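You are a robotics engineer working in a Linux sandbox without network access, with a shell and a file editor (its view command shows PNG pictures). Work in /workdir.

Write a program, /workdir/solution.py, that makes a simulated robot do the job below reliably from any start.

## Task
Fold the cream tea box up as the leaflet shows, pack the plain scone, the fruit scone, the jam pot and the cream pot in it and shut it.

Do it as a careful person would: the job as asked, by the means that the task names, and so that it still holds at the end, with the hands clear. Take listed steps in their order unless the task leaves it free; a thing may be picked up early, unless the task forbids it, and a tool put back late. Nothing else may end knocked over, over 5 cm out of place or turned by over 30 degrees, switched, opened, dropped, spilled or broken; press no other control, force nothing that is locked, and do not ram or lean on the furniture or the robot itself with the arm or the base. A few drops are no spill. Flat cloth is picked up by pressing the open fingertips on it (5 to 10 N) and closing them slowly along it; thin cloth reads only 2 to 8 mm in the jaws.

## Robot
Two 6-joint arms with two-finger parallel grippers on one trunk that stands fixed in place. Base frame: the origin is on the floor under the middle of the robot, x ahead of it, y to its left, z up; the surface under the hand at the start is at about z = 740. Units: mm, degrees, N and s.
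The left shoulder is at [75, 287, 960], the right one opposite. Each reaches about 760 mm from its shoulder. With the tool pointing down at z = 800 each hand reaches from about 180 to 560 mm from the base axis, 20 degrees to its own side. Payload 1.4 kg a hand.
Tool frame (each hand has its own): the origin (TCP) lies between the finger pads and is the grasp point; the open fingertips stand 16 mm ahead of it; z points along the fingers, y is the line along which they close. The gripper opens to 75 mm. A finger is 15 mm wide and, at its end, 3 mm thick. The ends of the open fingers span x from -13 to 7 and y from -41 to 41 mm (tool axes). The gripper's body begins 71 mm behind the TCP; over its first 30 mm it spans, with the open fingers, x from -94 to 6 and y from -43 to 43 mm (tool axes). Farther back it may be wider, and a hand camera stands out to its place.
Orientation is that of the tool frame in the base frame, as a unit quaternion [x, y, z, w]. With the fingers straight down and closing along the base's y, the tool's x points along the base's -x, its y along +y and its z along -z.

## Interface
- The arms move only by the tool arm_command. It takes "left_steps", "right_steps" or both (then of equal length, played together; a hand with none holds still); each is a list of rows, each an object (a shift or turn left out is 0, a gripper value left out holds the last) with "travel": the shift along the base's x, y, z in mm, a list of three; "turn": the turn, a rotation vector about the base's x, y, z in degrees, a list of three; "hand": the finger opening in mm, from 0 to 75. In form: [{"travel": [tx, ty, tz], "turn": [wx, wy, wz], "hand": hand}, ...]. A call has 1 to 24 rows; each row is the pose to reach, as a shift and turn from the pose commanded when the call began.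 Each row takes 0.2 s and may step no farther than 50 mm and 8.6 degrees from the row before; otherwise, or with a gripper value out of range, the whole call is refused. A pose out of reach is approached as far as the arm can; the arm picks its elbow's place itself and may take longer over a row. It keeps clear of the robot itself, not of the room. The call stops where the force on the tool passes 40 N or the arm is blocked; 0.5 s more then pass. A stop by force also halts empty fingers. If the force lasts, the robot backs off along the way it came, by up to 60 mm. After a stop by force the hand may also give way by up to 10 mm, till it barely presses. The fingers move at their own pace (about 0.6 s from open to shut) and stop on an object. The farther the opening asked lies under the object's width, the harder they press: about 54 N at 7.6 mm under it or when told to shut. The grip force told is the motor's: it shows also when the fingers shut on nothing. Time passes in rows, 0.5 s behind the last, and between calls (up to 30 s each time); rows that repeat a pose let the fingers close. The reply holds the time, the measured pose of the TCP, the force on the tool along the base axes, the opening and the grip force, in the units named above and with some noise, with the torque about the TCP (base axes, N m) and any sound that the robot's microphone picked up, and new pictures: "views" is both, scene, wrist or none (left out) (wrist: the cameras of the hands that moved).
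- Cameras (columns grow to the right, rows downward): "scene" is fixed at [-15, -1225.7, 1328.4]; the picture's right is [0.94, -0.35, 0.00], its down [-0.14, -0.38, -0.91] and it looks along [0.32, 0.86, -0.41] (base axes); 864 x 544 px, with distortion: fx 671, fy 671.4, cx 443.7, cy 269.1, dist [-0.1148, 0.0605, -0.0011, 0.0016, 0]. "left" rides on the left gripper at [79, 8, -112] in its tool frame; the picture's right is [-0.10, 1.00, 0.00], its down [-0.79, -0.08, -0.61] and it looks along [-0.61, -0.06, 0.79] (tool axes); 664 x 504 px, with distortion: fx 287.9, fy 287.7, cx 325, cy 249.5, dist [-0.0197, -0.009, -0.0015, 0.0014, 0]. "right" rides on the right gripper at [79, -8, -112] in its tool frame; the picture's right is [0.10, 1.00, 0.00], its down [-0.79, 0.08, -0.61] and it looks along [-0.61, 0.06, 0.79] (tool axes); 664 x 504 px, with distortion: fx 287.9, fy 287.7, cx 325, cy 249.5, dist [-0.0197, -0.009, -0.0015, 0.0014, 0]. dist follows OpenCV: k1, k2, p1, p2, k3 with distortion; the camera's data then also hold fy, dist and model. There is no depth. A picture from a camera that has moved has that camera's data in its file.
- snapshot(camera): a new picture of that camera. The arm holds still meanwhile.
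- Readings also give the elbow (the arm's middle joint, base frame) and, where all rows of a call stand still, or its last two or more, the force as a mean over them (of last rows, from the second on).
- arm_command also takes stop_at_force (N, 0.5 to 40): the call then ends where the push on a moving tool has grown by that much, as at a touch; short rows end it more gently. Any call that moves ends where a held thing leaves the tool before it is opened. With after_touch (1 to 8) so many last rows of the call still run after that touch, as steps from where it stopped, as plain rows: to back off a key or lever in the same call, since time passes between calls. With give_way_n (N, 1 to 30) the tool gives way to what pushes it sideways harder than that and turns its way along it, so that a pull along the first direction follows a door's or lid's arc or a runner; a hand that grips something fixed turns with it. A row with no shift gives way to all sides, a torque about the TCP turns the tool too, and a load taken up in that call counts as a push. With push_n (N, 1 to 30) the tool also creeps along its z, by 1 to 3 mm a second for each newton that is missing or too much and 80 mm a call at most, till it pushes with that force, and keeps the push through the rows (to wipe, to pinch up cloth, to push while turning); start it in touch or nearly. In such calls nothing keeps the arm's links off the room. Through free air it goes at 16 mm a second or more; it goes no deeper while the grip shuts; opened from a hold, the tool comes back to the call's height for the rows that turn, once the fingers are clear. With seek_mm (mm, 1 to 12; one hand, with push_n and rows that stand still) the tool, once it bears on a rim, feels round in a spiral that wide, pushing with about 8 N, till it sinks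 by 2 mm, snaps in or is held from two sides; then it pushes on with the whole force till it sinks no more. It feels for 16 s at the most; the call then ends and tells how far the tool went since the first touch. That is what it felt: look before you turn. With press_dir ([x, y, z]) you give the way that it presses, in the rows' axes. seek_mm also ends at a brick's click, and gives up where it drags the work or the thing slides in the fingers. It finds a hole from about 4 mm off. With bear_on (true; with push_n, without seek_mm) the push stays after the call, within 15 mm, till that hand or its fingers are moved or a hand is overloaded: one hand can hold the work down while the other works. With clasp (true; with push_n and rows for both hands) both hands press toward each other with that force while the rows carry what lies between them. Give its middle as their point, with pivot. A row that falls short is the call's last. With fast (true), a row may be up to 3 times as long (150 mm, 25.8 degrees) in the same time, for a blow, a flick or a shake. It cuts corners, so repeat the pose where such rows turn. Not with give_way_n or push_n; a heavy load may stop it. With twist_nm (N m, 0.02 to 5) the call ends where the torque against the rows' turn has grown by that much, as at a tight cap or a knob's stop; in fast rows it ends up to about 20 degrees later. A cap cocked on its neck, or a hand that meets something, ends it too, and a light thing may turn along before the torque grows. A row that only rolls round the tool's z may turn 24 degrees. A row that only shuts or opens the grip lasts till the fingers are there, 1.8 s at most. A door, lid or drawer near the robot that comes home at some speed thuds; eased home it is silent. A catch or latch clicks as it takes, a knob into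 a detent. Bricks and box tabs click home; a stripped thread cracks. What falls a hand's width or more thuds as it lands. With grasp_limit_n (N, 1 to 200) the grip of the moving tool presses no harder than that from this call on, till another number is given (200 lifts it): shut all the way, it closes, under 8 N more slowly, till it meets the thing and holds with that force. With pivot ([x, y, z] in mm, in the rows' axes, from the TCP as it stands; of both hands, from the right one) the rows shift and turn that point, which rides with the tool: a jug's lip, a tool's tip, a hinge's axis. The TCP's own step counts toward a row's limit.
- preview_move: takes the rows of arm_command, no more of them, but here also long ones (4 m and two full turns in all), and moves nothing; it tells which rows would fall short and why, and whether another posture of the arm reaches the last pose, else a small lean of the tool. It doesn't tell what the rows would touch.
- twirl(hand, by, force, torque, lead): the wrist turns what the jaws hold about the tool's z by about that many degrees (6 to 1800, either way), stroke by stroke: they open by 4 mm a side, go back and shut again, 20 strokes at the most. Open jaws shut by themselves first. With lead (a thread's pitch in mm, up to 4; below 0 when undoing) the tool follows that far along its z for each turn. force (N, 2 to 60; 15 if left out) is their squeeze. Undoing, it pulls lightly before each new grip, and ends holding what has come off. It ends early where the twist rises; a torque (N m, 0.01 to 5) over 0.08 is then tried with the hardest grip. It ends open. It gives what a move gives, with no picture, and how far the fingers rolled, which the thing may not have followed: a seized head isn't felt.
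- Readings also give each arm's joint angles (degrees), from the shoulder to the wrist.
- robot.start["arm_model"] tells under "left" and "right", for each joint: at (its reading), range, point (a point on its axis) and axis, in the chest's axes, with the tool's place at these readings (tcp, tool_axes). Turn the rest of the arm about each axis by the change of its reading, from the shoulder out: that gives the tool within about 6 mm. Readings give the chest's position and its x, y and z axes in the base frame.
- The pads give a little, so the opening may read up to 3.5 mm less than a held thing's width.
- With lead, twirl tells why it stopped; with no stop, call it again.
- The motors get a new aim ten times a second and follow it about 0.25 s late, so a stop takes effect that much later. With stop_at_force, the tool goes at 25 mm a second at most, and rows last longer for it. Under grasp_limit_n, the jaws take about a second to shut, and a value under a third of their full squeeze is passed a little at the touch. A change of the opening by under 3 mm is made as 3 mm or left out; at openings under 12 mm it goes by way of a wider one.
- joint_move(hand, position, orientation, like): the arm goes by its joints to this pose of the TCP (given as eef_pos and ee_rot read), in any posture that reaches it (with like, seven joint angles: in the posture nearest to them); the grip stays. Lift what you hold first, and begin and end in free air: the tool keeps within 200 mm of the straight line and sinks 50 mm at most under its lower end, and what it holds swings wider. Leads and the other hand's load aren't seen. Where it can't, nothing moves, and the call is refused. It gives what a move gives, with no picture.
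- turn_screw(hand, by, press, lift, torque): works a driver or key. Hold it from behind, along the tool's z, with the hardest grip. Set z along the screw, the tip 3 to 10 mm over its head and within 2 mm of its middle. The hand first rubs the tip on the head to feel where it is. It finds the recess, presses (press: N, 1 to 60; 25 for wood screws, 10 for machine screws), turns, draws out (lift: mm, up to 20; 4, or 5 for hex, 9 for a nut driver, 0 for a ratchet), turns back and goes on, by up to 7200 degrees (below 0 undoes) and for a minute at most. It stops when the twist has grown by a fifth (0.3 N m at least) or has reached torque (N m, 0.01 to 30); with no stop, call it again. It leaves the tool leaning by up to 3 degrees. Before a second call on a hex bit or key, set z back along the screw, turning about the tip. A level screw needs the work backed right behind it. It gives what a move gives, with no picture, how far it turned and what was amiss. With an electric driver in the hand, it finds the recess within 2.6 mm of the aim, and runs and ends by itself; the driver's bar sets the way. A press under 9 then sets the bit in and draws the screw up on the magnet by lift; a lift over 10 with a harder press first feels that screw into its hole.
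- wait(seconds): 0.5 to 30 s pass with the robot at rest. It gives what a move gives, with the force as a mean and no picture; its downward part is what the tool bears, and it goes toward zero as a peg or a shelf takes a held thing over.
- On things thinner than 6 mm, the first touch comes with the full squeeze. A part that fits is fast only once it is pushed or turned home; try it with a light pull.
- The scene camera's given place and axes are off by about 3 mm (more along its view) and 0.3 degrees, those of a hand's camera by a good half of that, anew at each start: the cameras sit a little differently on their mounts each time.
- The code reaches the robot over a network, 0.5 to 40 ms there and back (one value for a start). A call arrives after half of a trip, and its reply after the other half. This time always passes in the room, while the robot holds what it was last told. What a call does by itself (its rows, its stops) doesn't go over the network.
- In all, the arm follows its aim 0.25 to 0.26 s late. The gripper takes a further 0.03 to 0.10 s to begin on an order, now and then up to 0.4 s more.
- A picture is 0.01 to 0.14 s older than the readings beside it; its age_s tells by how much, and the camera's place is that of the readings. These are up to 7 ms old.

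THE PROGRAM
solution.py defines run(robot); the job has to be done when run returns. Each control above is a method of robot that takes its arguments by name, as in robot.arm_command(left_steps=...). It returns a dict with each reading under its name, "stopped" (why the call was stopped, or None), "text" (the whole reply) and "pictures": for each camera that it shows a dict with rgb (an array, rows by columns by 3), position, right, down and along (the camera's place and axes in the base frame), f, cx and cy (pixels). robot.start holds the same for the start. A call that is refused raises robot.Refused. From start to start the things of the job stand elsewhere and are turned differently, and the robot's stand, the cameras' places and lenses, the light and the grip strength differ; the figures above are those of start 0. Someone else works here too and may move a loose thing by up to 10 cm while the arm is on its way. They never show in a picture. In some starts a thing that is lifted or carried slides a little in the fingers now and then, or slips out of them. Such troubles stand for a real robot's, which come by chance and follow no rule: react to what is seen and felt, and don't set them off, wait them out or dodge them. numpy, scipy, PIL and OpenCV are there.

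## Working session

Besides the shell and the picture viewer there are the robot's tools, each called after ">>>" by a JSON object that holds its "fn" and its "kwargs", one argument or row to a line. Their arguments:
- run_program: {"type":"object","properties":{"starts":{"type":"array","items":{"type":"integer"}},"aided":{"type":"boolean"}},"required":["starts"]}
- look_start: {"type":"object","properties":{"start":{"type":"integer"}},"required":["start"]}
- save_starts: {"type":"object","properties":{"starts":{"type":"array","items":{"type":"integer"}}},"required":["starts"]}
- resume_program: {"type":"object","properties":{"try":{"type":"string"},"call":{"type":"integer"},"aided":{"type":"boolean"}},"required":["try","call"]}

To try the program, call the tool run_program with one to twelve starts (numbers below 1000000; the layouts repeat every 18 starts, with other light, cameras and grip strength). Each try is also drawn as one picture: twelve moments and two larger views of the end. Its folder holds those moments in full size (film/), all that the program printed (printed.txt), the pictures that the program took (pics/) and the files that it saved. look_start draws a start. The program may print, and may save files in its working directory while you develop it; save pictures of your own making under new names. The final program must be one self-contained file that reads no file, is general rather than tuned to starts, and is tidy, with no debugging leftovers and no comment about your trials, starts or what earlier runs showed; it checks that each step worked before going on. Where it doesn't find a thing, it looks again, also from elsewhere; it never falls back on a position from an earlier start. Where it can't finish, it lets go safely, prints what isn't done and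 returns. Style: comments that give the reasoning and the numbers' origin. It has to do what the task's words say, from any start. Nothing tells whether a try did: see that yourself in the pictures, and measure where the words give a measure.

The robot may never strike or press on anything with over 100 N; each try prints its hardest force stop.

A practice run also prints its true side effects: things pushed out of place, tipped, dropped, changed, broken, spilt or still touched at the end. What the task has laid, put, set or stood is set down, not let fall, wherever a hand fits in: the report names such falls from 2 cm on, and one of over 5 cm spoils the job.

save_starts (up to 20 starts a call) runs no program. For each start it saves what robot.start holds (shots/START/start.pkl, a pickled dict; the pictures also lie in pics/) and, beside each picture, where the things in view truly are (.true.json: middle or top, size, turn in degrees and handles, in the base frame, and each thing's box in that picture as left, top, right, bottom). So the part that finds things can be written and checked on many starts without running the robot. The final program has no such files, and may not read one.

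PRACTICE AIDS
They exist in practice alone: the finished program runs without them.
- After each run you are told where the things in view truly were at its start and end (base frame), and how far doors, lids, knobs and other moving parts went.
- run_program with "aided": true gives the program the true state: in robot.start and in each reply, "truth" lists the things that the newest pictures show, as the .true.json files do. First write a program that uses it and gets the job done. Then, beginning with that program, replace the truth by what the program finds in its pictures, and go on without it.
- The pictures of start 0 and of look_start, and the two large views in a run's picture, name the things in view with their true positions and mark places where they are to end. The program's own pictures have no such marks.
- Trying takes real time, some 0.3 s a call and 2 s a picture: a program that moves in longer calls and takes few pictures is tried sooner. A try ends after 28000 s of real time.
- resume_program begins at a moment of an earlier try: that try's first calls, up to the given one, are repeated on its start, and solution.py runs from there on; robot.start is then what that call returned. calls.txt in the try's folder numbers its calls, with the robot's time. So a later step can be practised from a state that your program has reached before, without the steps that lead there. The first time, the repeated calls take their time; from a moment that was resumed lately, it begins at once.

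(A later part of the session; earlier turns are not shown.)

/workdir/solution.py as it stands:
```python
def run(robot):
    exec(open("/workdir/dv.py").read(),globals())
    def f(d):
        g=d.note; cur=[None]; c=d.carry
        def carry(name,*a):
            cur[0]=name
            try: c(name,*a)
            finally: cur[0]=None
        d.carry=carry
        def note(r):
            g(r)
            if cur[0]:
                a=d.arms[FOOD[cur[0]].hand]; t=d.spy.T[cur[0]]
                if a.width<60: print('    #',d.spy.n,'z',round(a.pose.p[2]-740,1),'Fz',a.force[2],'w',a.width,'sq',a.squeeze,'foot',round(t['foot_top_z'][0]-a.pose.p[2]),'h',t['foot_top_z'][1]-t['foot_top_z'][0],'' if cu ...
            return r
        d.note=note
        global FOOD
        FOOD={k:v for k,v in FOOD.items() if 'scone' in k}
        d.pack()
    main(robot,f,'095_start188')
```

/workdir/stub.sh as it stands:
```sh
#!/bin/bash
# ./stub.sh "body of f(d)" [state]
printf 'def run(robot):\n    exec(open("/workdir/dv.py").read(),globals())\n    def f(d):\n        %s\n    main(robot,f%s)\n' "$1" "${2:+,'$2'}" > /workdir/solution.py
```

```bash
cd /workdir && sed -n 291,540p src/c_fold.py
```

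```text
            c, s = cos_sin(angle)
            along, normal = out * c + Z * s, Z * c - out * s
            # A short panel would snap through under the fingertip, so the tool tilts over with it and keeps its
            # edge on the pad. The jaws narrow meanwhile, to keep the idle finger off the card.
            tilt = np.interp(angle, (55, 125), (10, over))
            R, w = stance(hand, out, tilt, lean), np.interp(tilt, (-18, 6), (14, width))
            if angle < 90:
                # The edge sticks to the pad where it first touches, and locks unless the pad keeps rising with it.
                depth = np.clip(length * cos_sin(start)[1] - 2, 5, inset) - np.interp(angle - start, (0, 20), (0, 1.5))
                spot = hinge + out * (length * c + CARD / 2 * s) + Z * min(length * s - depth, r + 2 * c)
                force = stiff * (Z * np.clip((1 - 1.3 * s) / c, 0, 1) - out * np.interp(angle, (50, 90), (1.3, 1)))
            else:
                c, s = cos_sin(max(angle, 90 - tilt))
                spot = hinge + length * along - normal * CARD / 2 - inset * (out * c + Z * s)
                force = normal * (stiff * np.interp(angle + tilt, (100, 130), (1, length / r)) +
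                                  np.interp(angle, (132, 143), (0, press)))
            # A crease that has been folded before is soft until it is back where it was then.
            soft = np.clip((angle - start + 10) / (0.67 * start), 0.3, 1) if start > 35 else 1
            return self.place(hand, spot + off * out, R, corner(R, out, w), w, force * share * soft)

        def first():
            return {other: self.over(other, held, away), hand: at(start, 0, 9).shifted(30 * Z)}

        self.lay(held, (hinge + out * (length * cos_sin(start)[0] + 5))[:2], reach=first().items())
        self.approach(first())
        start = self.angles[crease]     # now seen from close by
        self.hold(other, held, away)
        self.move({hand: [at(start, 0, 9), at(start, 0), at(start + 2)]}, step=8)
        self.move({hand: [at(a) for a in np.linspace(start + 10, end, 10)]}, step=6)
        self.wait(10)       # the crease takes its set in this time
        # The hand leaves upward: should it have slipped over the edge, it would unfold the panel on the way back.
        self.move({hand: [at(0.87 * end, 0.5), at(0.78 * end, 0), at(0.78 * end, 0).shifted(25 * Z)]})
        self.let_go()

    def tip(self, hand, side, y, held, hinge, out, end, follow=1.0, lean=30):
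        """Start a crease: the other hand holds the panel flat while this one takes a side wall and tips the box up."""
        other, R = OTHER[hand], stance(hand, X, 0, lean)

        def at(angle, off=0):
            spot = vec(*hinge, CARD / 2) + turn(np.cross(Z, out), angle) @ (vec(side * 85.5, y, 17) - (*hinge, CARD / 2))
            return self.place(hand, spot - off * R[:, 2], turn(np.cross(Z, out), angle * follow) @ R, corner(R))

        self.lay(held, reach=[(hand, at(end)), (other, self.over(other, held))])
        self.approach({other: self.over(other, held), hand: at(0, 45).opened(44)})
        self.move({hand: at(0)}, rest=1)
        self.grip(hand, 0, 30)
        self.hold(other, held, force=24)
        self.move({hand: [at(a) for a in np.linspace(0, end, 7)[1:]]}, step=10)
        self.wait(4)
        self.move({hand: [at(0.75 * end), at(0.45 * end)]})
        self.move({hand: [at(0.35 * end), at(0.2 * end), at(0)],
                   other: self.lift_off[other] + [self.lift_off[other][-1].shifted(15 * Z)]})
        self.grip(hand, 44)
        self.move({hand: at(0, 40)}, step=20)
        self.rise(*HANDS)

    def ears(self, hand, sides, end):
        """Turn the ears at this hand's end of the box in, with the shut fingers for a peg."""
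        other, way = OTHER[hand], SIGN[hand]

        def at(side, angle, share=1.0, off=0):
            c, s = cos_sin(angle)
            along, normal = way * Y * c - side * X * s, -way * Y * s - side * X * c
            # Pushed high up, the side wall would lean in and jam the ear on the card under it: the tip leads, low down.
            R = stance(hand, X * side, np.interp(angle, (-45, 0, 35, 80, 130), (5, 17, 17, 0, -10)), 31)
            # Where the ear passes over a slot, the peg rubs up and toward the crease, lest the ear's corner drop in.
            radius, z = np.interp(angle, (55, 110), (41, 36)), np.interp(angle, (55, 110), (8, 18))
            # The fingers' slanting edge meets the ear's top 14 mm ahead of their lowest corner.
            spot = vec(side * 85.5, way * (90.6 + min(8 * s, 25 * s)), z) + radius * along - (CARD / 2 + 5 + off) * normal
            # An ear's short crease yields at 70 N mm.
            return self.place(hand, spot, R, corner(R), 0, normal * share * np.interp(angle, (-30, 10), (0, 70 / radius)))

        held = (0, -50 * way)
        self.lay(held, *[(6 + 126 * side, 110 * way) for side in sides],
                 reach=[(hand, at(side, angle)) for side in sides for angle in (-45, -10)])
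        self.approach({other: self.over(other, held), hand: at(sides[0], -45, 0, 9).shifted(50 * Z)})
        self.hold(other, held, force=24)
        for side in sides:
            beside, back = at(side, -45, 0, 9), at(side, 80, 0, 5)
            self.move({hand: [beside.shifted(43 * Z), beside]}, step=25)
            self.move({hand: [at(side, a) for a in (*range(-30, 131, 20), end)]}, step=9)
            self.wait(8)
            self.move({hand: [at(side, 130, 0.6), at(side, 100, 0.2), back, back.shifted(40 * Z)]})
        self.let_go()

    def nudge(self, side, inward):
        """Push a side wall upright. Its crease holds it anywhere within 5 degrees of where it would spring to."""
        R = stance('left', X, 0, 31)

        def path(*spots):
            return [self.place('left', vec(side * x, 65, z), R, corner(R), 0) for x, z in spots]

        self.approach({'right': self.over('right', (0, -50)), 'left': path((116, 60))})
        self.hold('right', (0, -50), force=24)
        self.move({'left': path((116, 22), (84 - inward, 22))}, step=14, rest=1)
        self.move({'left': path((110, 22), (110, 60))}, step=14)
        self.let_go()

    def roll(self, start, rolled):
        """Raise the front wall and roll the inner wall over and down: the inner finger leads the inner wall round,
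        while the outer one comes to stand behind the front wall, so that shutting the jaws drives the tabs home."""
        hand, held, reach = 'left', (0, -55), 27

        def ray(angle):
            return vec(0, *cos_sin(angle))

        def pose(spot, tilt, width, force):
            return self.place(hand, spot, stance(hand, Y, tilt), vec(0, -width / 2 - 1.5, TIP[2]), width, force)

        def raising(angle, share=1.0, off=0):
            tilt = np.interp(angle, (30, 90), (35, 25))
            edge = vec(0, 89 + off, CARD / 2) + 89.4 * ray(angle)
            # The finger's back, which tapers by 10 degrees, bears on the edge 12 mm above the tip.
            return pose(edge - 12 * ray(100 - tilt) + 2.8 * ray(10 - tilt), tilt, np.interp(angle, (50, 90), (0, 50)),
                        ray(190 - tilt) * np.interp(angle, (20, 60), (5, 3)) * share)

        def catching(y, z, force=0):
            # The jaws are wide open and well tilted, so that the inner wall rises between them.
            return pose(vec(0, y, z) + 76.5 * ray(135), 45, 75, -force * Y)

        def rolling(angle):
            tilt = np.interp(angle, (60, 90, 135), (25, 20, 8))
            crease = vec(0, 89, 44.3) + 6.7 * ray(90 + min(90, 0.8 * angle))
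            spot = crease + reach * ray(90 + angle) + 2.8 * ray(angle)
            # The outer finger passes the top of the front wall 10 mm off, then closes in on it.
            behind = np.interp(angle, (90, 118), (101, 92))
            width = min(50, (behind - spot[1]) / cos_sin(tilt)[0] - 1.5) if angle > 60 else 50
            return pose(spot, tilt, width, -ray(angle) * 195 / reach * (1, angle < 90, 1))

        self.lay(held, (0, 188))
        if rolled < 55:
            self.approach({'right': self.over('right', held), hand: raising(start, 0, 14).shifted(35 * Z)})
            self.hold('right', held)
            self.move({hand: [raising(start, 0, 14), raising(start, 0)]}, step=8)
            self.move({hand: [raising(a) for a in np.linspace(start, max(start, 50), 4)]}, step=8)
            self.move({hand: [raising(a) for a in np.linspace(62, 90, 6)]}, step=8)
            self.move({hand: [rolling(a) for a in range(0, 91, 15)]}, step=5)
        else:
            # The wall has been rolled before and has sprung back: the outer finger raises it again.
            self.approach({'right': self.over('right', held), hand: catching(132, 55)})
            self.hold('right', held)
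            self.move({hand: [catching(132, 26), catching(91, 29, 3)]}, step=8)
        # The jaws answer sooner than the arm, so each opening is given one row late.
        self.move({hand: [rolling(min(a, 135)).opened(rolling(a - 7.5).w)
                          for a in np.arange(97.5 if rolled < 55 else 120, 143, 7.5)]})
        self.clinch()

    def clinch(self):
        """With the left jaws astride the rolled wall, pinch its foot so that the tabs scrape along to their slots."""
        def astride(y, z, width=None):
            return self.place('left', vec(0, y, z), DOWN, width=width)

        # The tabs are longer than the wall is high: the inner wall swings in a little raised, then is drawn down.
        self.move({'left': [astride(79, 18, 29), astride(79, 9, 29)]}, step=4, rest=1)
        for light in (15, 19, 23):
            self.move({'left': astride(82, 9, 22)})
            self.grip('left', 0, 30)
            self.grip('left', 0)
            self.move({'left': astride(85.6, 9)})
            # Under a light grip the pads slide down the wall, at 1.1 times that force, and draw the tabs in.
            self.grip('left', 0, light)
            self.move({'left': astride(85.6, 3 - 1.1 * light / 1.6)}, step=3, rest=2)
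            self.move({'left': astride(85.6, 5)})
            self.grip('left', 16)
            if self.clicks >= 2:
                break
        self.grip('left', 50)
        self.let_go()

    def seat(self):
        """Press the top of the rolled wall down, so that the tabs go in all the way."""
        spot = (0, 84.5, 45.7)
        self.approach({'left': self.over('left', spot, 0)})
        self.hold('left', spot, 0, 24)
        self.let_go()

    def lift_lid(self):
        """Start the back wall's crease by lifting the lid by its near wing, which turns in the jaws as on a pin."""
        hand, held, end = 'right', (0, 20), 58

        def at(angle, off=0):
            R = stance(hand, X, 0, 30 - 0.5 * angle)
            return self.place(hand, vec(0, -89, CARD / 2) + turn(-X, angle) @ vec(-79.5, -135, 14) - off * R[:, 2], R)

        self.lay(held, (-100, -224))
        self.approach({'left': self.over('left', held), hand: at(0, 45).opened(40)})
        self.move({hand: at(0)}, rest=1)
        self.grip(hand, 0, 20)
        self.hold('left', held, force=20)
        self.move({hand: [at(a) for a in np.linspace(0, end, 6)[1:]]}, step=14)
        self.wait(3)
        self.move({hand: [at(0.75 * end), at(0.45 * end)]}, step=14)
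        self.grip(hand, 30)
        self.move({hand: at(0.45 * end, 50)}, step=20)
        self.let_go()

    def behind_lid(self, wall, lid, width=0, r=148, off=0, force=None):
        """The right hand with its front finger on the lid's outer face, or under its edge while the lid lies low."""
        tilt = np.interp(wall + lid, (35, 75), (55, 30))
        off += 20 * cos_sin(max(0, 100 - tilt - wall - lid))[1]
        return self.place('right', on_lid(wall, lid, r, off), stance('right', -Y, tilt), vec(0, width / 2 + 3, TIP[2]),
                          width, force)

    def raise_wall(self):
        """Push the lid up from behind until the back wall stands against the sides."""
        # The hand is tilted far over: were it any lower, its body would sweep the pots along.
        held, low = (0, 20), max(13, self.angles['back wall'] + self.angles['lid'] - 6)
        self.approach({'left': self.over('left', held), 'right': self.behind_lid(low, 0, r=200)}, right=TABLE + 150)
        self.hold('left', held, force=20)
        self.move({'right': [self.behind_lid(a, a / 7) for a in np.linspace(low, 90, 7)] + [self.behind_lid(90, 20)]}, step=16)
        self.wait(10)
        self.move({'right': [self.behind_lid(80, 10), self.behind_lid(60, 5), self.behind_lid(45, 0, off=20)]}, step=22)
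        self.move(self.lift_off, step=8)
        # The hand stands under the lid's edge, and must leave backward before it can rise.
        self.move({'right': Pose(self.box.at((0, -290, 215)), self.box.R @ stance('right', -Y, 15))}, step=30, twist=8)

    def shut_lid(self, push=8):
        """Shut the lid. Only the flap's friction keeps it down, so the flap has to be sprung in past the front wall."""
        wall, lid = self.angles['back wall'], self.angles['lid']

        def guide(y, z, force=0):
            # At this lean the slanting side of the shut fingers stands upright; the spot is its lower end.
            return self.place('left', vec(0, y, z), stance('left', X, 0, 48), vec(-6, 0, TIP[2]), 0, -force * Y)

        def astride(lid, forward=0, down=0):
            # The front finger bears on the lid, and the rear one stands behind the back wall.
            return self.behind_lid(88, lid, 75, 66, force=forward * Y - down * Z)

        beside = self.behind_lid(wall - 12, lid, r=200 if wall + lid < 75 else 148)
        above = self.place('right', vec(0, self.box.local(beside.at(TIP))[1] - 15, 215), stance('right', -Y, 10), width=0)
        self.approach({'right': above, 'left': guide(112, 75)}, right=TABLE + 215)
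        self.move({'right': beside}, step=40, twist=8)
        # The left hand keeps the box from sliding while the right one pushes the lid over.
        self.move({'right': self.behind_lid(wall - 12, lid), 'left': [guide(104, 34), guide(91, 34)]})
        self.move({'right': [self.behind_lid(a, max(lid, a / 7)) for a in np.linspace(wall, max(wall, 70), 4)] +
                   [self.behind_lid(80, max(lid, 11), 40), self.behind_lid(90, max(lid, 12), 75), self.behind_lid(90, max(lid, 30), 75)]}, step=16)
        self.move({'right': [self.behind_lid(90, max(lid, 45), 75, 115), self.behind_lid(90, 58, 75, 66, force=-2 * Z)]})
        # The wings are now inside the back ears, and hold the wall up.
        self.move({'left': guide(106, 60)})
        self.move({'right': astride(73, 1, 2.5)}, step=5, rest=1)
        self.move({'right': astride(73, push - 1, 3), 'left': guide(72, 60, push)}, step=6, rest=2)
        self.move({'right': astride(88, push - 1, 8), 'left': guide(78, 58, push)}, step=3, rest=2)
        self.move({'right': astride(88, 0, 8), 'left': guide(105, 64)}, rest=1)
        self.move({'right': astride(92, 0, 16)}, step=4, rest=1)
        self.wait(14)
        self.move({'right': [self.behind_lid(90, 90, 75, 64), self.behind_lid(90, 90, 75, 58, 50)]}, step=8)
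```

```bash
cd /workdir && cat src/d_pack.py src/e_job.py
```

```text
# ---------------------------------------------------------------- packing

class Packer(Folder):
    """Finds the food and sets it into the box. An item's place is the middle of its foot, in the base frame."""

    TRAY = 5        # height of a tray's floor
    GRIP = 21       # height of the grasp point over an item's foot, which leaves the fingertips 3 mm off the floor
    CARRY = 60      # height of a carried item's foot: over the walls, even after it has slid by 10 mm

    def __init__(self, robot):
        super().__init__(robot)
        self.packed = {}    # where each item stands, in the frame of the box

    def headroom(self, start, end):
        """The height at which a fingertip clears the card on the straight way between two places."""
        card, way = self.box.at(self.outline()), np.linspace(start, end, 20)
        near = np.linalg.norm(card[:, None, :2] - way[:, :2], axis=2).min(1) < 75
        return max(self.SAFE, card[near, 2].max(initial=0) + 22)

    def go(self, hand, pose):
        self.travel({hand: pose}, **{hand: self.headroom(self.arms[hand].pose.p, pose.p)})

    def park(self, hand):
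        """Take a hand out of the other's way, to where it looks at the box."""
        if SIGN[hand] * self.arms[hand].pose.p[1] < 280:
            self.go(hand, Pose((330, 290 * SIGN[hand], TABLE + 235), turn(Z, -15 * SIGN[hand]) @ DOWN, 75))

    def glimpse(self, name, hand):
        """The item's place as this hand's camera sees it (None if it doesn't), and how well it matches."""
        view, height = self.views([hand])[0], FOOD[name].height
        taken = [self.box.at(spot) for other, spot in self.packed.items() if other != name]
        top, match = view.food(name, TABLE + CARD + height, taken)
        around = view.project(top + [40 * vec(*cos_sin(a), 0) - height * Z for a in range(0, 360, 15)])
        floor = TABLE + (self.TRAY if np.mean(view.sample(view.tint, around) > 2.1) > 0.2 else
                         CARD if np.abs(self.box.local(top)[:2]).max() < 84 else 0)
        return view.ground(view.project(top), floor + height) - height * Z if match > 0.45 else None, match

    def find(self, name):
        """Look the item's side of the table over, from near to far, then the box, then the other side."""
        sightings = []
        for hand in FOOD[name].hand, OTHER[FOOD[name].hand]:
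            self.park(OTHER[hand])
            for x, y, lean in (330, 390, 15), (370, 380, 30), (300, 330, 0), (320, 150, 5):
                place = vec(x, y * SIGN[hand], TABLE + 235)
                self.go(hand, Pose(place, self.facing(hand, place, lean), 75))
                sightings.append(self.glimpse(name, hand))
                # The other kind of scone matches by 0.8 at the most.
                if sightings[-1][1] > (0.85 if 'scone' in name else 0.6):
                    break
            foot = max(sightings, key=lambda sighting: sighting[1])[0]
            if foot is not None:
                return foot
        raise Trouble(f'the {name} is not to be seen')

    def carriage(self, name, start, R):
        """Poses that take an item from just over its place to just over its spot, where the tool has the axes R."""
        end = self.place(FOOD[name].hand, vec(*FOOD[name].spot, self.CARRY + self.GRIP), R, np.zeros(3))
        way = [Pose((*start.p[:2], end.p[2]), start.R), end]
        high = self.headroom(start.p, end.p) + 12
        if high > self.SAFE + 25:
            # The item stays low until it is behind the raised lid, and crosses that where the arm reaches highest.
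            behind = Pose(self.box.at((0, self.outline()[:, 1].min() - 70, self.CARRY + self.GRIP)), end.R)
            way[1:1] = [behind] + [p.shifted(Z * (high - p.p[2])) for p in (behind, end)]
        return way

    def choices(self, name, foot):
        """Tool axes for taking the item and for setting it down, with one lean, that keep the whole way in reach."""
        hand = FOOD[name].hand
        arm, height = self.arms[hand], {hand: self.headroom(self.arms[hand].pose.p, foot)}
        # Near the shoulder a leaning hand meets the body, and far out an upright one falls short.
        best = np.interp(self.span(hand, foot), (250, 450), (3, 24))
        leans = sorted((0, 7, 15, 24, 32, 40), key=lambda lean: abs(lean - best))
        # In the box the jaws close across the diagonal, or, under the lid, nearly along the sides.
        yaws = (-35, -55) if hand == 'left' else (10, 25)
        for swing, yaw, lean in itertools.product((0, 40, -40), yaws, leans):
            taking, putting = self.facing(hand, foot, lean, swing), turn(Z, yaw) @ stance(hand, Y, 0, lean)
            way = [Pose(foot + (self.GRIP + z) * Z, taking) for z in (65, 0)]
            # A closer look may put the item somewhat nearer to the robot.
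            way += [way[1].shifted(15 * unit(arm.points[0] * (1, 1, 0) - foot * (1, 1, 0)))]
            way += self.carriage(name, way[0], putting)
            way.append(way[-1].shifted(-self.CARRY * Z))
            if min(arm.solve(pose)[1] for pose in way) > 7 and self.route({hand: way}, height):
                yield taking, putting

    def aim_at(self, name, foot, failures):
        """Bring the open jaws down over the item, looking on the way, for it may be moved meanwhile."""
        hand = FOOD[name].hand
        for _ in range(4):
            # After each failure the hand tries another way of standing.
            choices = list(itertools.islice(self.choices(name, foot), failures + 1))
            if not choices:
                raise Trouble(f'the {name} is out of reach')
            taking, putting = choices[-1]
            for height in 65, 38:
                pose = Pose(foot + (self.GRIP + height) * Z, taking, 75)
                self.go(hand, pose) if height > 50 else self.move({hand: pose}, rest=2)
                expected, foot = foot, self.glimpse(name, hand)[0]
                if foot is None:
                    raise Trouble(f'the {name} has gone')
                if np.linalg.norm(foot - expected) > 25:
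                    break
            else:
                return Pose(foot + self.GRIP * Z, taking), putting
        raise Trouble(f'the {name} does not stay put')

    def holds(self, name):
        arm = self.arms[FOOD[name].hand]
        return FOOD[name].radius < arm.width < 56 and arm.squeeze > 0.5

    def bear(self, name, poses, **options):
        """Move the hand that holds the item, and see that it still does."""
        self.move({FOOD[name].hand: poses}, carrying=True, **options)
        if not self.holds(name):
            raise Trouble(f'the {name} is not in the hand')

    def set_down(self, name, pose, width):
        """Set an item down that was `width` wide in the jaws when it was taken."""
        food = FOOD[name]
        self.bear(name, pose.shifted(17 * Z), step=14)
        # If it has slid down, the jaws have followed, and it touches early: at their first width it can slide back.
        if self.arms[food.hand].width < width - 1.5:
            self.grip(food.hand, width, food.squeeze)
        self.move({food.hand: pose.shifted(2 * Z)}, step=4, rest=2)
        self.grip(food.hand, width + 12)
        self.move({food.hand: [pose.shifted(35 * Z), pose.shifted(65 * Z).opened(75)]}, step=15, rest=2)

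    def carry(self, name, foot, failures):
        """Take the item to its spot in the box. If that fails with the item in hand, it is put back."""
        hand = FOOD[name].hand
        self.park(OTHER[hand])
        grasp, putting = self.aim_at(name, foot, failures)
        self.move({hand: [grasp.shifted(34 * Z), grasp]}, step=8, rest=1)
        width = self.grip(hand, 0, FOOD[name].squeeze)
        way = self.carriage(name, grasp, putting)
        try:
            self.bear(name, way[0], step=12)
            for pose in way[1:]:
                self.bear(name, pose, step=28, twist=6)
            self.wait(0.5)
            self.look(self.views())
            end = self.carriage(name, grasp, putting)[-1]
            self.bear(name, end)
            self.set_down(name, end.shifted((CARD - self.CARRY) * Z), width)
        except (Trouble, self.robot.Refused):
            self.put_back(name, way, grasp, width)
            raise

    def put_back(self, name, way, grasp, width):
        """Return an item that is still in the hand by the way it came; failing that, lower it until it touches."""
        hand, arm = FOOD[name].hand, self.arms[FOOD[name].hand]
        for _ in range(3):
            with contextlib.suppress(Trouble, self.robot.Refused):
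                if self.holds(name):
                    back = min(range(len(way)), key=lambda i: np.linalg.norm(way[i].p - arm.pose.p))
                    self.bear(name, way[back::-1], step=20)
                    self.set_down(name, grasp, width)
        if self.holds(name):
            with contextlib.suppress(Trouble):
                self.bear(name, Pose((*arm.pose.p[:2], TABLE + self.GRIP), arm.pose.R), step=5, stop_at_force=6)
        self.grip(hand, min(75, arm.width + 14))


# ---------------------------------------------------------------- the job

class Job(Packer):
    """The leaflet's steps. Each is checked by sight or by sound, and repeated until it holds."""

    def work(self, what, done, act, *creases, tries=4):
        """Repeat act(attempt) until done(). The act gives the angles it should leave, as a start for the look."""
        for attempt in range(tries):
            if done():
                return
            try:
                self.angles.update(act(attempt) or {})
                self.troubled = False
            except (Trouble, self.robot.Refused) as trouble:
                print(f'{what}: {trouble}')
                self.troubled = True
                self.retreat()
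            self.inspect(*creases)
        if not done():
            raise Trouble(f'could not {what}')

    def take_stock(self):
        """Find the blank; in a second round, look at each loose crease anew, in case an earlier look was mistaken."""
        if not self.room:
            return self.survey()
        groups = [[side + part for part in (' side', ' front ear', ' back ear')] for side in SIDES.values()]
        groups += [['front wall', 'wall top', 'inner wall'], ['back wall', 'lid'], ['far wing'], ['near wing'], ['flap']]
        for group in groups:
            loose = [name for name in group if name not in self.sight.locked]
            if loose:
                self.inspect(*loose)

    def fold_sides(self):
        for s, hand in ((1, 'left'), (-1, 'right')):
            name, *ears = (SIDES[s] + part for part in (' side', ' front ear', ' back ear'))

            def act(attempt):
                start = self.angles[name]
                if start > 7:
                    # Past 136 degrees the ears meet the card and bend back, which takes 4.5 N more.
                    self.sweep(name, hand, (0, -55 * s), (84 * s, 60 * s), s * X, 43, 148 - 2 * s + 3 * (start > 70), 4.5)
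                    return {name: 86, **dict.fromkeys(ears, -12)}
                if s > 0:
                    self.peel()
                else:
                    self.tip('left', 1, 45, (-97, -50), (-84, 0), -X, 46)
                return {name: 15}

            # Once its ear is turned in, a side can only be nudged.
            self.work(f'raise the {name}', lambda: self.angles[name] > (82 if self.angles[ears[0]] < 45 else 65),
                      act, name, *ears, tries=7)

    def fold_ears(self, hand, end, order, angle):
        names = {s: f'{SIDES[s]} {end} ear' for s in order}

        def out():
            # A side that leans in shows that its ear has caught in a slot before it was creased.
            return [s for s in order if self.angles[names[s]] < 76 or self.angles[SIDES[s] + ' side'] > 93 and end == 'front']

        def act(attempt):
            # One ear at a time leaves more freedom for where the box lies.
            sides = out()[:1] if attempt else out()
            self.ears(hand, sides, angle + 2 * attempt)
            return {names[s]: 92 for s in sides}

        self.work(f'turn the {end} ears in', lambda: not out(), act, *names.values(), tries=5)

    def fold_front(self):
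        wall = 'front wall', 'wall top', 'inner wall'

        def start(attempt):
            self.tip('right', -1, -62, (5, 112), (0, 89), Y, 33 + 4 * attempt, lean=34)
            return {'front wall': 13}

        def roll(attempt):
            self.roll(self.angles['front wall'], self.angles['wall top'] + self.angles['inner wall'])
            return dict(zip(wall, (89, 81, 99) if self.clicks else (52, 53, 10)))

        def seat(attempt):
            self.seat()
            # The latched wall holds itself, the front ears and the sides square.
            square = {side + part: 90 for side in SIDES.values() for part in (' side', ' front ear')}
            square.update(zip(wall, (89, 88, 91)))
            self.sight.locked.update(square)
            return square

        if self.angles['front wall'] < 75:
            self.fold_ears('left', 'front', (-1, 1), 142)
            self.work('start the front wall', lambda: self.angles['front wall'] > 8, start, 'front wall')
            # A side that leans out lifts the tip of its ear into the way of the inner wall.
            for s, side in SIDES.items():
                with contextlib.suppress(Trouble):
                    self.work(f'set the {side} side upright', lambda: self.angles[side + ' side'] > 85.5,
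                              lambda attempt: self.nudge(s, 3 * attempt), side + ' side', tries=2)
        # Each of the two tabs clicks as it goes home.
        self.work('latch the front wall', lambda: self.clicks >= 2, roll, *wall)
        self.work('seat the front wall', lambda: 'front wall' in self.sight.locked, seat)

    def lid_is_up(self):
        return self.angles['back wall'] + self.angles['lid'] > 16

    def fold_back_ears(self):
        if not self.lid_is_up():
            self.fold_ears('right', 'back', (1, -1), 146)

    def fold_wings(self):
        for s in (-1, 1):
            name = SIDES[s] + ' wing'

            def act(attempt):
                start = self.angles[name]
                if start > 7:
                    self.sweep(name, 'right', (-30 * s, -178), (79.5 * s, -268), s * X, 33.5, 144 + 4 * (start > 70),
                               width=34, away=42, inset=9, over=-35)
                    return {name: 90}
                self.tip('left', -s, 0, (93 * s, -230), (84 * s, 0), s * X, 43, follow=0.7 if s > 0 else 1, lean=35)
                return {name: 15}

            # Under 86 degrees a wing would land on top of the side wall.
            self.work(f'fold the {name}', lambda: self.angles[name] > 87 or self.lid_is_up(), act, name, tries=7)

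    def fold_flap(self):
        def act(attempt):
            start = self.angles['flap']
            if start > 7:
                self.sweep('flap', 'right', (0, -175), (0, -300.2), -Y, 34, 94 + 8 * (start > 35),
                           lean=5, width=34, away=42, inset=8)
                return {'flap': 58}
            self.tip('left', -1, -30, (0, -318), (0, -300.2), -Y, 38, follow=0.3)
            return {'flap': 13}

        self.work('fold the flap', lambda: self.angles['flap'] > 48 or self.lid_is_up(), act, 'flap', tries=6)

    def fold_back(self):
        def act(attempt):
            if self.lid_is_up():
                self.raise_wall()
                return {'back wall': 46, 'lid': 10}
            self.lift_lid()
            return {'back wall': 20, 'lid': 0}

        # It springs back to about half, and stands only once the lid is shut.
        self.work('raise the back wall', lambda: self.angles['back wall'] > 34, act, 'back wall', 'lid', tries=5)

    def pack(self):
        for name, food in FOOD.items():
            foot, failures = self.box.at(self.packed[name]) if name in self.packed else None, 0
            for _ in range(7):
                try:
                    foot = self.find(name) if foot is None else foot
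                    if np.linalg.norm(self.box.local(foot)[:2] - food.spot) < 12:
                        self.packed[name] = self.box.local(foot)
                        break
                    self.carry(name, foot, failures)
                    foot = self.glimpse(name, food.hand)[0]
                except (Trouble, self.robot.Refused) as trouble:
                    print(f'pack the {name}: {trouble}')
                    foot, failures = None, failures + 1
            else:
                raise Trouble(f'could not pack the {name}')

    def shut(self):
        def act(attempt):
            self.shut_lid()
            return {'back wall': 88, 'lid': 94, 'flap': 85}

        self.inspect('back wall', 'lid')
        self.work('shut the lid', lambda: self.angles['back wall'] > 80 and self.angles['lid'] > 86, act, 'back wall', 'lid')

    def perform(self):
        steps = {'find the blank': self.take_stock, 'raise the sides': self.fold_sides, 'roll the front wall': self.fold_front,
                 'turn the back ears in': self.fold_back_ears, 'fold the wings': self.fold_wings,
                 'fold the flap': self.fold_flap, 'raise the back wall': self.fold_back,
                 'pack the food': self.pack, 'shut the lid': self.shut}
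        # A step that already holds is passed over, so a second round takes up wherever something is amiss.
        for _ in range(2):
            left = list(steps)
            try:
                while left:
                    steps[left[0]]()
                    left.pop(0)
                return print('The box is folded, packed and shut.')
            except (Trouble, self.robot.Refused) as trouble:
                print(f'{left[0]}: {trouble}')
                self.retreat()
        print('Not done:', ', '.join(left))


def run(robot):
    Job(robot).perform()
```

```bash
cd /workdir; cat dv.py; cat st.py
```

```text
# development wrapper: logging, comparison with the truth, checkpoints for resume
import sys,pickle,glob,os,copy,time,traceback
for _f in sorted(glob.glob('/workdir/src/*.py')): exec(compile(open(_f).read().replace('\ndef run(','\ndef real_run('),_f,'exec'))
import builtins
if 'MOCK' not in globals():
    _log=open('log.txt','w',buffering=1)
    def print(*a,**k): builtins.print(*a,**dict(k,file=_log))
def main(robot,f,state=None):
    d=Dev(robot,state)
    try: f(d); builtins.print('done')
    except Exception as e: traceback.print_exc(file=_log); builtins.print('FAILED',repr(e))
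np.set_printoptions(suppress=True,linewidth=200,precision=1)
SHORT={'right side':'RS','left side':'LS','right front ear':'RFE','left front ear':'LFE','right back ear':'RBE','left back ear':'LBE','front wall':'FW','wall top':'WT','inner wall':'IW','back wall':'BW','lid':'LID','lid flap':'FL','right lid wing':'RW','left lid wing':'LW'}
MINE={v:k.replace('right','near').replace('left','far').replace('lid ','') for k,v in SHORT.items()}
class Spy:
    "wraps the robot, keeps the truth"
    def __init__(s,robot):
        s.r=robot; s.start=dict(robot.start); s.Refused=robot.Refused; s.T={}; s.n=0; s.fresh=set(); s.see(s.start); s.last=s.start
        if 'arm_model' not in s.start: s.start['arm_model']=pickle.load(open('/workdir/shots/0/start.pkl','rb'))['arm_model']
    def see(s,r):
        if r.get('truth') is not None and 'clock' in r:
            s.fresh={t['name'] for t in r['truth']}; s.T.update({t['name']:t for t in r['truth']}); s.derive()
        s.clock=r.get('clock',getattr(s,'clock',0))
    def derive(s):
        N='cream tea box '; s.extra=set()
        if N[:-1] not in s.fresh: return
        loc=lambda n,k:s.pose().local(s.T[N+n][k])[1:]-(0,1.3)
        put=lambda n,a:(s.T.setdefault(N+n,{'axis':[-1,0,0]}).update(now=a),s.extra.add(N+n))
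        hinge=None
        if N+'lid' in s.fresh: hinge=loc('lid','pivot')
        elif N+'lid flap' in s.fresh:
            v=loc('lid flap','pivot')-(-89,0); L=np.linalg.norm(v)
            lid=np.degrees(np.arccos(np.clip((L*L-43.2**2-168**2)/2/43.2/168,-1,1)))
            if N+'back wall' not in s.fresh: put('back wall',np.degrees(np.arctan2(v[1],-v[0])-np.arcsin(168*np.sin(np.radians(lid))/L))%360)
            put('lid',lid)
        if hinge is not None and N+'back wall' not in s.fresh: put('back wall',np.degrees(np.arctan2(hinge[1],-89-hinge[0])))
    extra=()
    def __getattr__(s,k):
        def f(**kw):
            r=getattr(s.r,k)(**kw); s.n+=1; s.see(r)
            if 'left_eef_pos' in r: s.last=r
            ex=[l for l in r['text'].split('\n') if l and not l.startswith(('left_','right_','chest','clock','every row','left joints','right joints','pic'))]
            if ex and k!='snapshot': print('   !',s.n,k,str(ex)[:200])
            return r
        return f
    def pose(s):
        b=s.T['cream tea box']; c=b['centre']; yaw=b['yaw']%360-180
        for n,sg in (('cream tea box back wall',-1),('cream tea box front wall',1)):
            if n in s.fresh:
                a=s.T[n]['axis']; yaw=np.clip(np.degrees(np.arctan2(sg*a[1],sg*a[0])),yaw-.5,yaw+.5)
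        return Pose((c[0],c[1],740),turn(Z,yaw))
    def angles(s):
        out={}
        for k,v in SHORT.items():
            k='cream tea box '+k
            if k in s.T: out[v]=(s.T[k]['now'],'' if k in s.fresh else '~' if k in s.extra else '?')
        return out
class Dev(Job):
    SAVE=('sight','room','clicks','gauge','notes')
    def __init__(s,robot,state=None):
        Job.__init__(s,Spy(robot)); s.spy=s.robot; s.mock=type(robot).__name__=='Mock'; s.gauge=None; s.shown={}; s.notes={}; s.log=[]; s.dir=os.getcwd()
        if s.mock:
            for a in s.arms.values(): a.fault[:]=0
        if state:
            d=[pickle.load(open(f,'rb')) for f in glob.glob(f'/workdir/runs/{state}/ck_*.pkl')]; d=min(d,key=lambda d:abs(d['clock']-s.spy.clock)); print('resumed',d['tag'],d['clock'],s.spy.clock)
            g=s.sight; g.faults[:]=d['faults']; g.doubt=d['doubt']; g.levers=d['levers']; g.locked=set(d.get('locked',g.locked)); g.box=g.kept=Pose(*d['box']); s.angles.update(d['angles'])
            s.room=Room.__new__(Room); s.room.__dict__.update(d['room']); s.clicks=d['clicks']; s.gauge=d['gauge'] and Pose(*d['gauge']); s.spy.T={**d['T'],**s.spy.T}; s.spy.n=d['n']; s.notes=d['notes']
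            s.__dict__.update(d.get('more',{}))
            for h,a in s.arms.items():
                new=Arm(d['start'],h); a.__dict__.update({k:v for k,v in new.__dict__.items() if k in('home','range','points','axes','tool')}); a.command=Pose(*d['cmd'][h])
            s.spy.start.update(d['start'])
    def state(s):
        g=s.sight; P=lambda p:p and (p.p,p.R)
        return dict(clock=s.spy.clock,n=s.spy.n,faults=g.faults.copy(),doubt=g.doubt.copy(),levers=g.levers,locked=set(g.locked),box=P(g.kept),angles=dict(s.angles),room=s.room and s.room.__dict__,clicks=s.clicks,gauge=P(s.gauge),T=copy.deepcopy(s.spy.T),notes=s.notes,
                    cmd={h:P(a.command) for h,a in s.arms.items()},start={k:v for k,v in s.spy.start.items() if k not in('pictures','truth')},more={k:getattr(s,k) for k in('packed','seen') if hasattr(s,k)})
    def checkpoint(s,tag):
        if not s.mock: pickle.dump(dict(s.state(),tag=tag),open(f'ck_{s.spy.n:04d}.pkl','wb'))
    def true_box(s):
        t=s.spy.pose(); return Pose(s.gauge.at(t.p),s.gauge.R@t.R)
    def report(s,full=False):
        out=f'box{s.box.p[:2]} {s.box.yaw:.1f}'; T=s.spy.angles()
        if 'cream tea box' in s.spy.T and not s.mock:
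            if s.gauge is None: t=s.spy.pose(); R=s.box.R@t.R.T; s.gauge=Pose(s.box.p-R@t.p,R)
            t=s.true_box(); out+=f' err{t.local(s.box.p)[:2]} {s.box.yaw-t.yaw:.1f}'
        for k,n in MINE.items():
            a=s.angles[n]; t,q=T.get(k,(a,'?')); old=s.shown.get(k,(0,0))
            if abs(a-old[0])>2.5 or abs(t-old[1])>2.5 or (abs(a-t)>4 and q!='?') or (full and abs(a)>2): out+=f' {k}={a:.0f}/{t:.0f}{q}'; s.shown[k]=(a,t)
        return out
    def say(s,tag,*hands,point=TIP):
        print(s.spy.n,f'{s.spy.clock:.0f}s',tag,*[f"{h[0].upper()}{s.box.local(s.arms[h].pose.at(point))} F{s.arms[h].force@s.box.R} w{s.arms[h].width}" for h in hands],
              ' '.join(f'{k}={t:.1f}{q}' for k,(t,q) in s.spy.angles().items() if k in s.watch),('tb'+str(s.box.local(s.true_box().p)[:2])) if s.gauge else '',s.tab() if 'IW' in s.watch else '')
    watch=()
    def shot(s,*cams):
        for c in cams: s.robot.snapshot(camera=c)
    def views(s,cameras=HANDS):
        pics={c:s.robot.snapshot(camera=c)['pictures'][c] for c in cameras}
        s.entry=dict(s.state(),room=None,pics={c:dict(p,rgb=cv2.imencode('.png',np.asarray(p['rgb']))[1]) for c,p in pics.items()},reply={k:v for k,v in s.spy.last.items() if k not in('pictures','truth')},truth=s.spy.angles(),creases=(),caller=sys._getframe(1).f_code.co_name)
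        s.entry['n']=s.spy.n; pickle.dump(s.entry,open(f'look_{s.spy.n:04d}.pkl','wb'))
        return [s.sight.view(c,p) for c,p in pics.items()]
    def survey(s):
        if s.mock:
            s.sight.release(s.spy.pose()); s.room=Room.__new__(Room); s.room.edge=0; s.room.free=np.full((10,10),99.); return
        if s.room: return
        Job.survey(s); print(s.spy.n,'survey',s.report(),'edge',s.room.edge,*[a.fault[16:19] for a in s.arms.values()]); s.checkpoint('survey')
    def look(s,views,creases=(),need=.35):
        if s.mock: return True
        t=time.time(); s.entry.update(need=need,creases=creases,caller=sys._getframe(1).f_code.co_name); pickle.dump(s.entry,open(f'look_{s.spy.n:04d}.pkl','wb'))
        ok=s.sight.update(views,creases,need); sh=copy.deepcopy(s.sight).fit(copy.deepcopy(views),(2,),learn=False)
        print(s.spy.n,f'{s.spy.clock:.0f}s','  ',s.entry['caller'],'' if ok else 'FAILED',np.round(np.array(sh)*100).astype(int),s.report())
        if s.trust:
            for k,(t,q) in s.spy.angles().items():
                if q!='?' and abs(s.angles[MINE[k]]-t)>s.trust: print('   OVERRIDE',k); s.angles[MINE[k]]=t
        return ok
    trust=0
    def inspect(s,*c): Job.inspect(s,*c); s.checkpoint('inspect')
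    def touch(s,*a): z=Job.touch(s,*a); print('   floor',round(z,1)); return z
    def lay(s,*a,**k):
        if not s.mock: Job.lay(s,*a,**k)
    def place(s,hand,spot,R,point=TIP,width=None,force=None):
        p=Job.place(s,hand,spot,R,point,width,force)
        if force is not None: p.nominal=(s.box.tool(spot,R,point,width),s.box.R@force)
        return p
    def move(s,goals,**kw):
        if s.mock:
            for h,g in goals.items():
                g=g[-1] if isinstance(g,list) else g; n=getattr(g,'nominal',None)
                s.spy.r.actual[h]=n and (s.arms[h].as_read(n[0]),-n[1]+3*Z)
        r=Job.move(s,goals,**kw)
        if s.trace: s.say('mv',*s.trace)
        return r
    trace=()
    def grip(s,hand,width,limit=200):
        r=Job.grip(s,hand,width,limit)
        if s.trace: s.say(f'grip {width}/{limit}',*s.trace)
        return r
    def tab(s):
        T=s.spy.angles(); a=np.cumsum([T[k][0] for k in('FW','WT','IW')]); v=lambda a:vec(*cos_sin(a))
        return 'tab'+str(vec(89,1.35)+43*v(a[0])+6.7*v(a[1])+44.2*v(a[2]))
    def wait(s,seconds):
        Job.wait(s,seconds)
        if seconds>=3 and not s.mock:
            T=s.spy.angles(); print('      held',*[f'{k}={t:.0f}{q}' for k,(t,q) in T.items() if abs(t-s.angles[MINE[k]])>6 and q!='?'],'F',*[a.force@s.box.R for a in s.arms.values()])
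    def item(s,name):
        t=s.spy.T.get(name)
        return None if t is None or s.gauge is None else s.gauge.at(t['centre'])
    def glimpse(s,name,hand):
        f,m=Job.glimpse(s,name,hand); t=s.item(name); T=s.spy.T.get(name,{})
        print(s.spy.n,f'{s.spy.clock:.0f}s  see',name[:5],f if f is None else np.round(f),f'{m:.2f}','' if t is None or f is None else f'err{(f-t)[:2]} z{T["foot_top_z"][0]:.0f}','' if name in s.spy.fresh else 'stale',f'TILT{T["tilt"]}' if T.get('tilt',0)>5 else '')
        return f,m
    def bear(s,name,poses,**k):
        try: Job.bear(s,name,poses,**k)
        finally:
            a=s.arms[FOOD[name].hand]; t=s.item(name)
            if t is None or np.linalg.norm(t-a.pose.p+(0,0,6))>7 or not s.holds(name): print(s.spy.n,'   bear z',round(a.pose.p[2]-740),'w',a.width,None if t is None else np.round(t-a.pose.p),'tilt',s.spy.T.get(name,{}).get('tilt'),'' if name in s.spy.fresh else 'stale')
def _logged(name):
    f=getattr(Job,name)
    def g(s,*a,**k):
        print(s.spy.n,f'{s.spy.clock:.0f}s',name.upper(),*[np.round(x.p[:2]) if isinstance(x,Pose) else round(x) if isinstance(x,float) else x for x in a if not isinstance(x,(tuple,np.ndarray))])
        r=f(s,*a,**k)
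        if name=='roll' and s.mock: s.clicks=2
        return r
    setattr(Dev,name,g)
for _n in ('slide','haul','peel','sweep','tip','ears','nudge','roll','seat','lift_lid','raise_wall','shut_lid','carry'):
    if hasattr(Job,_n): _logged(_n)

STEPS=('survey','fold_sides','fold_front','fold_back_ears','fold_wings','fold_flap','fold_back','pack','shut')
def whole(d,first='survey',last='shut'):
    if (first,last)==('survey','shut'): d.perform()
    else:
        for n in STEPS[STEPS.index(first):STEPS.index(last)+1]: getattr(d,n)()
    d.shot('scene'); print('END',d.report(True))
# summary of a batch: python3 st.py 094
import sys,glob,re
for f in sorted(glob.glob(f'/workdir/runs/{sys.argv[1]}_start*/log.txt')):
    L=[l.strip() for l in open(f)]; ops=[m[1].lower() for l in L for m in [re.match(r'\d+ \d+s ([A-Z_]+)\b',l)] if m]
    cnt={o:ops.count(o) for o in dict.fromkeys(ops)}; usual=dict(peel=1,sweep=6,tip=5,ears=2,roll=1,seat=1,lift_lid=1,raise_wall=1,carry=4,shut_lid=1)
    odd=[l[:90] for l in L if re.match(r"[a-zN][a-z ]+: ",l) or ' FAILED' in l and 'inspect' not in l]
    n=f.split('start')[1].split('/')[0]
    print(n,f'L{int(n)%18}',' '.join(f'{o}{c}' for o,c in cnt.items() if usual.get(o)!=c),*odd,sep=' | ')
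```

```bash
cd /workdir && ./stub.sh "whole(d)" && cat solution.py
```

```text
def run(robot):
    exec(open("/workdir/dv.py").read(),globals())
    def f(d):
        whole(d)
    main(robot,f)
```

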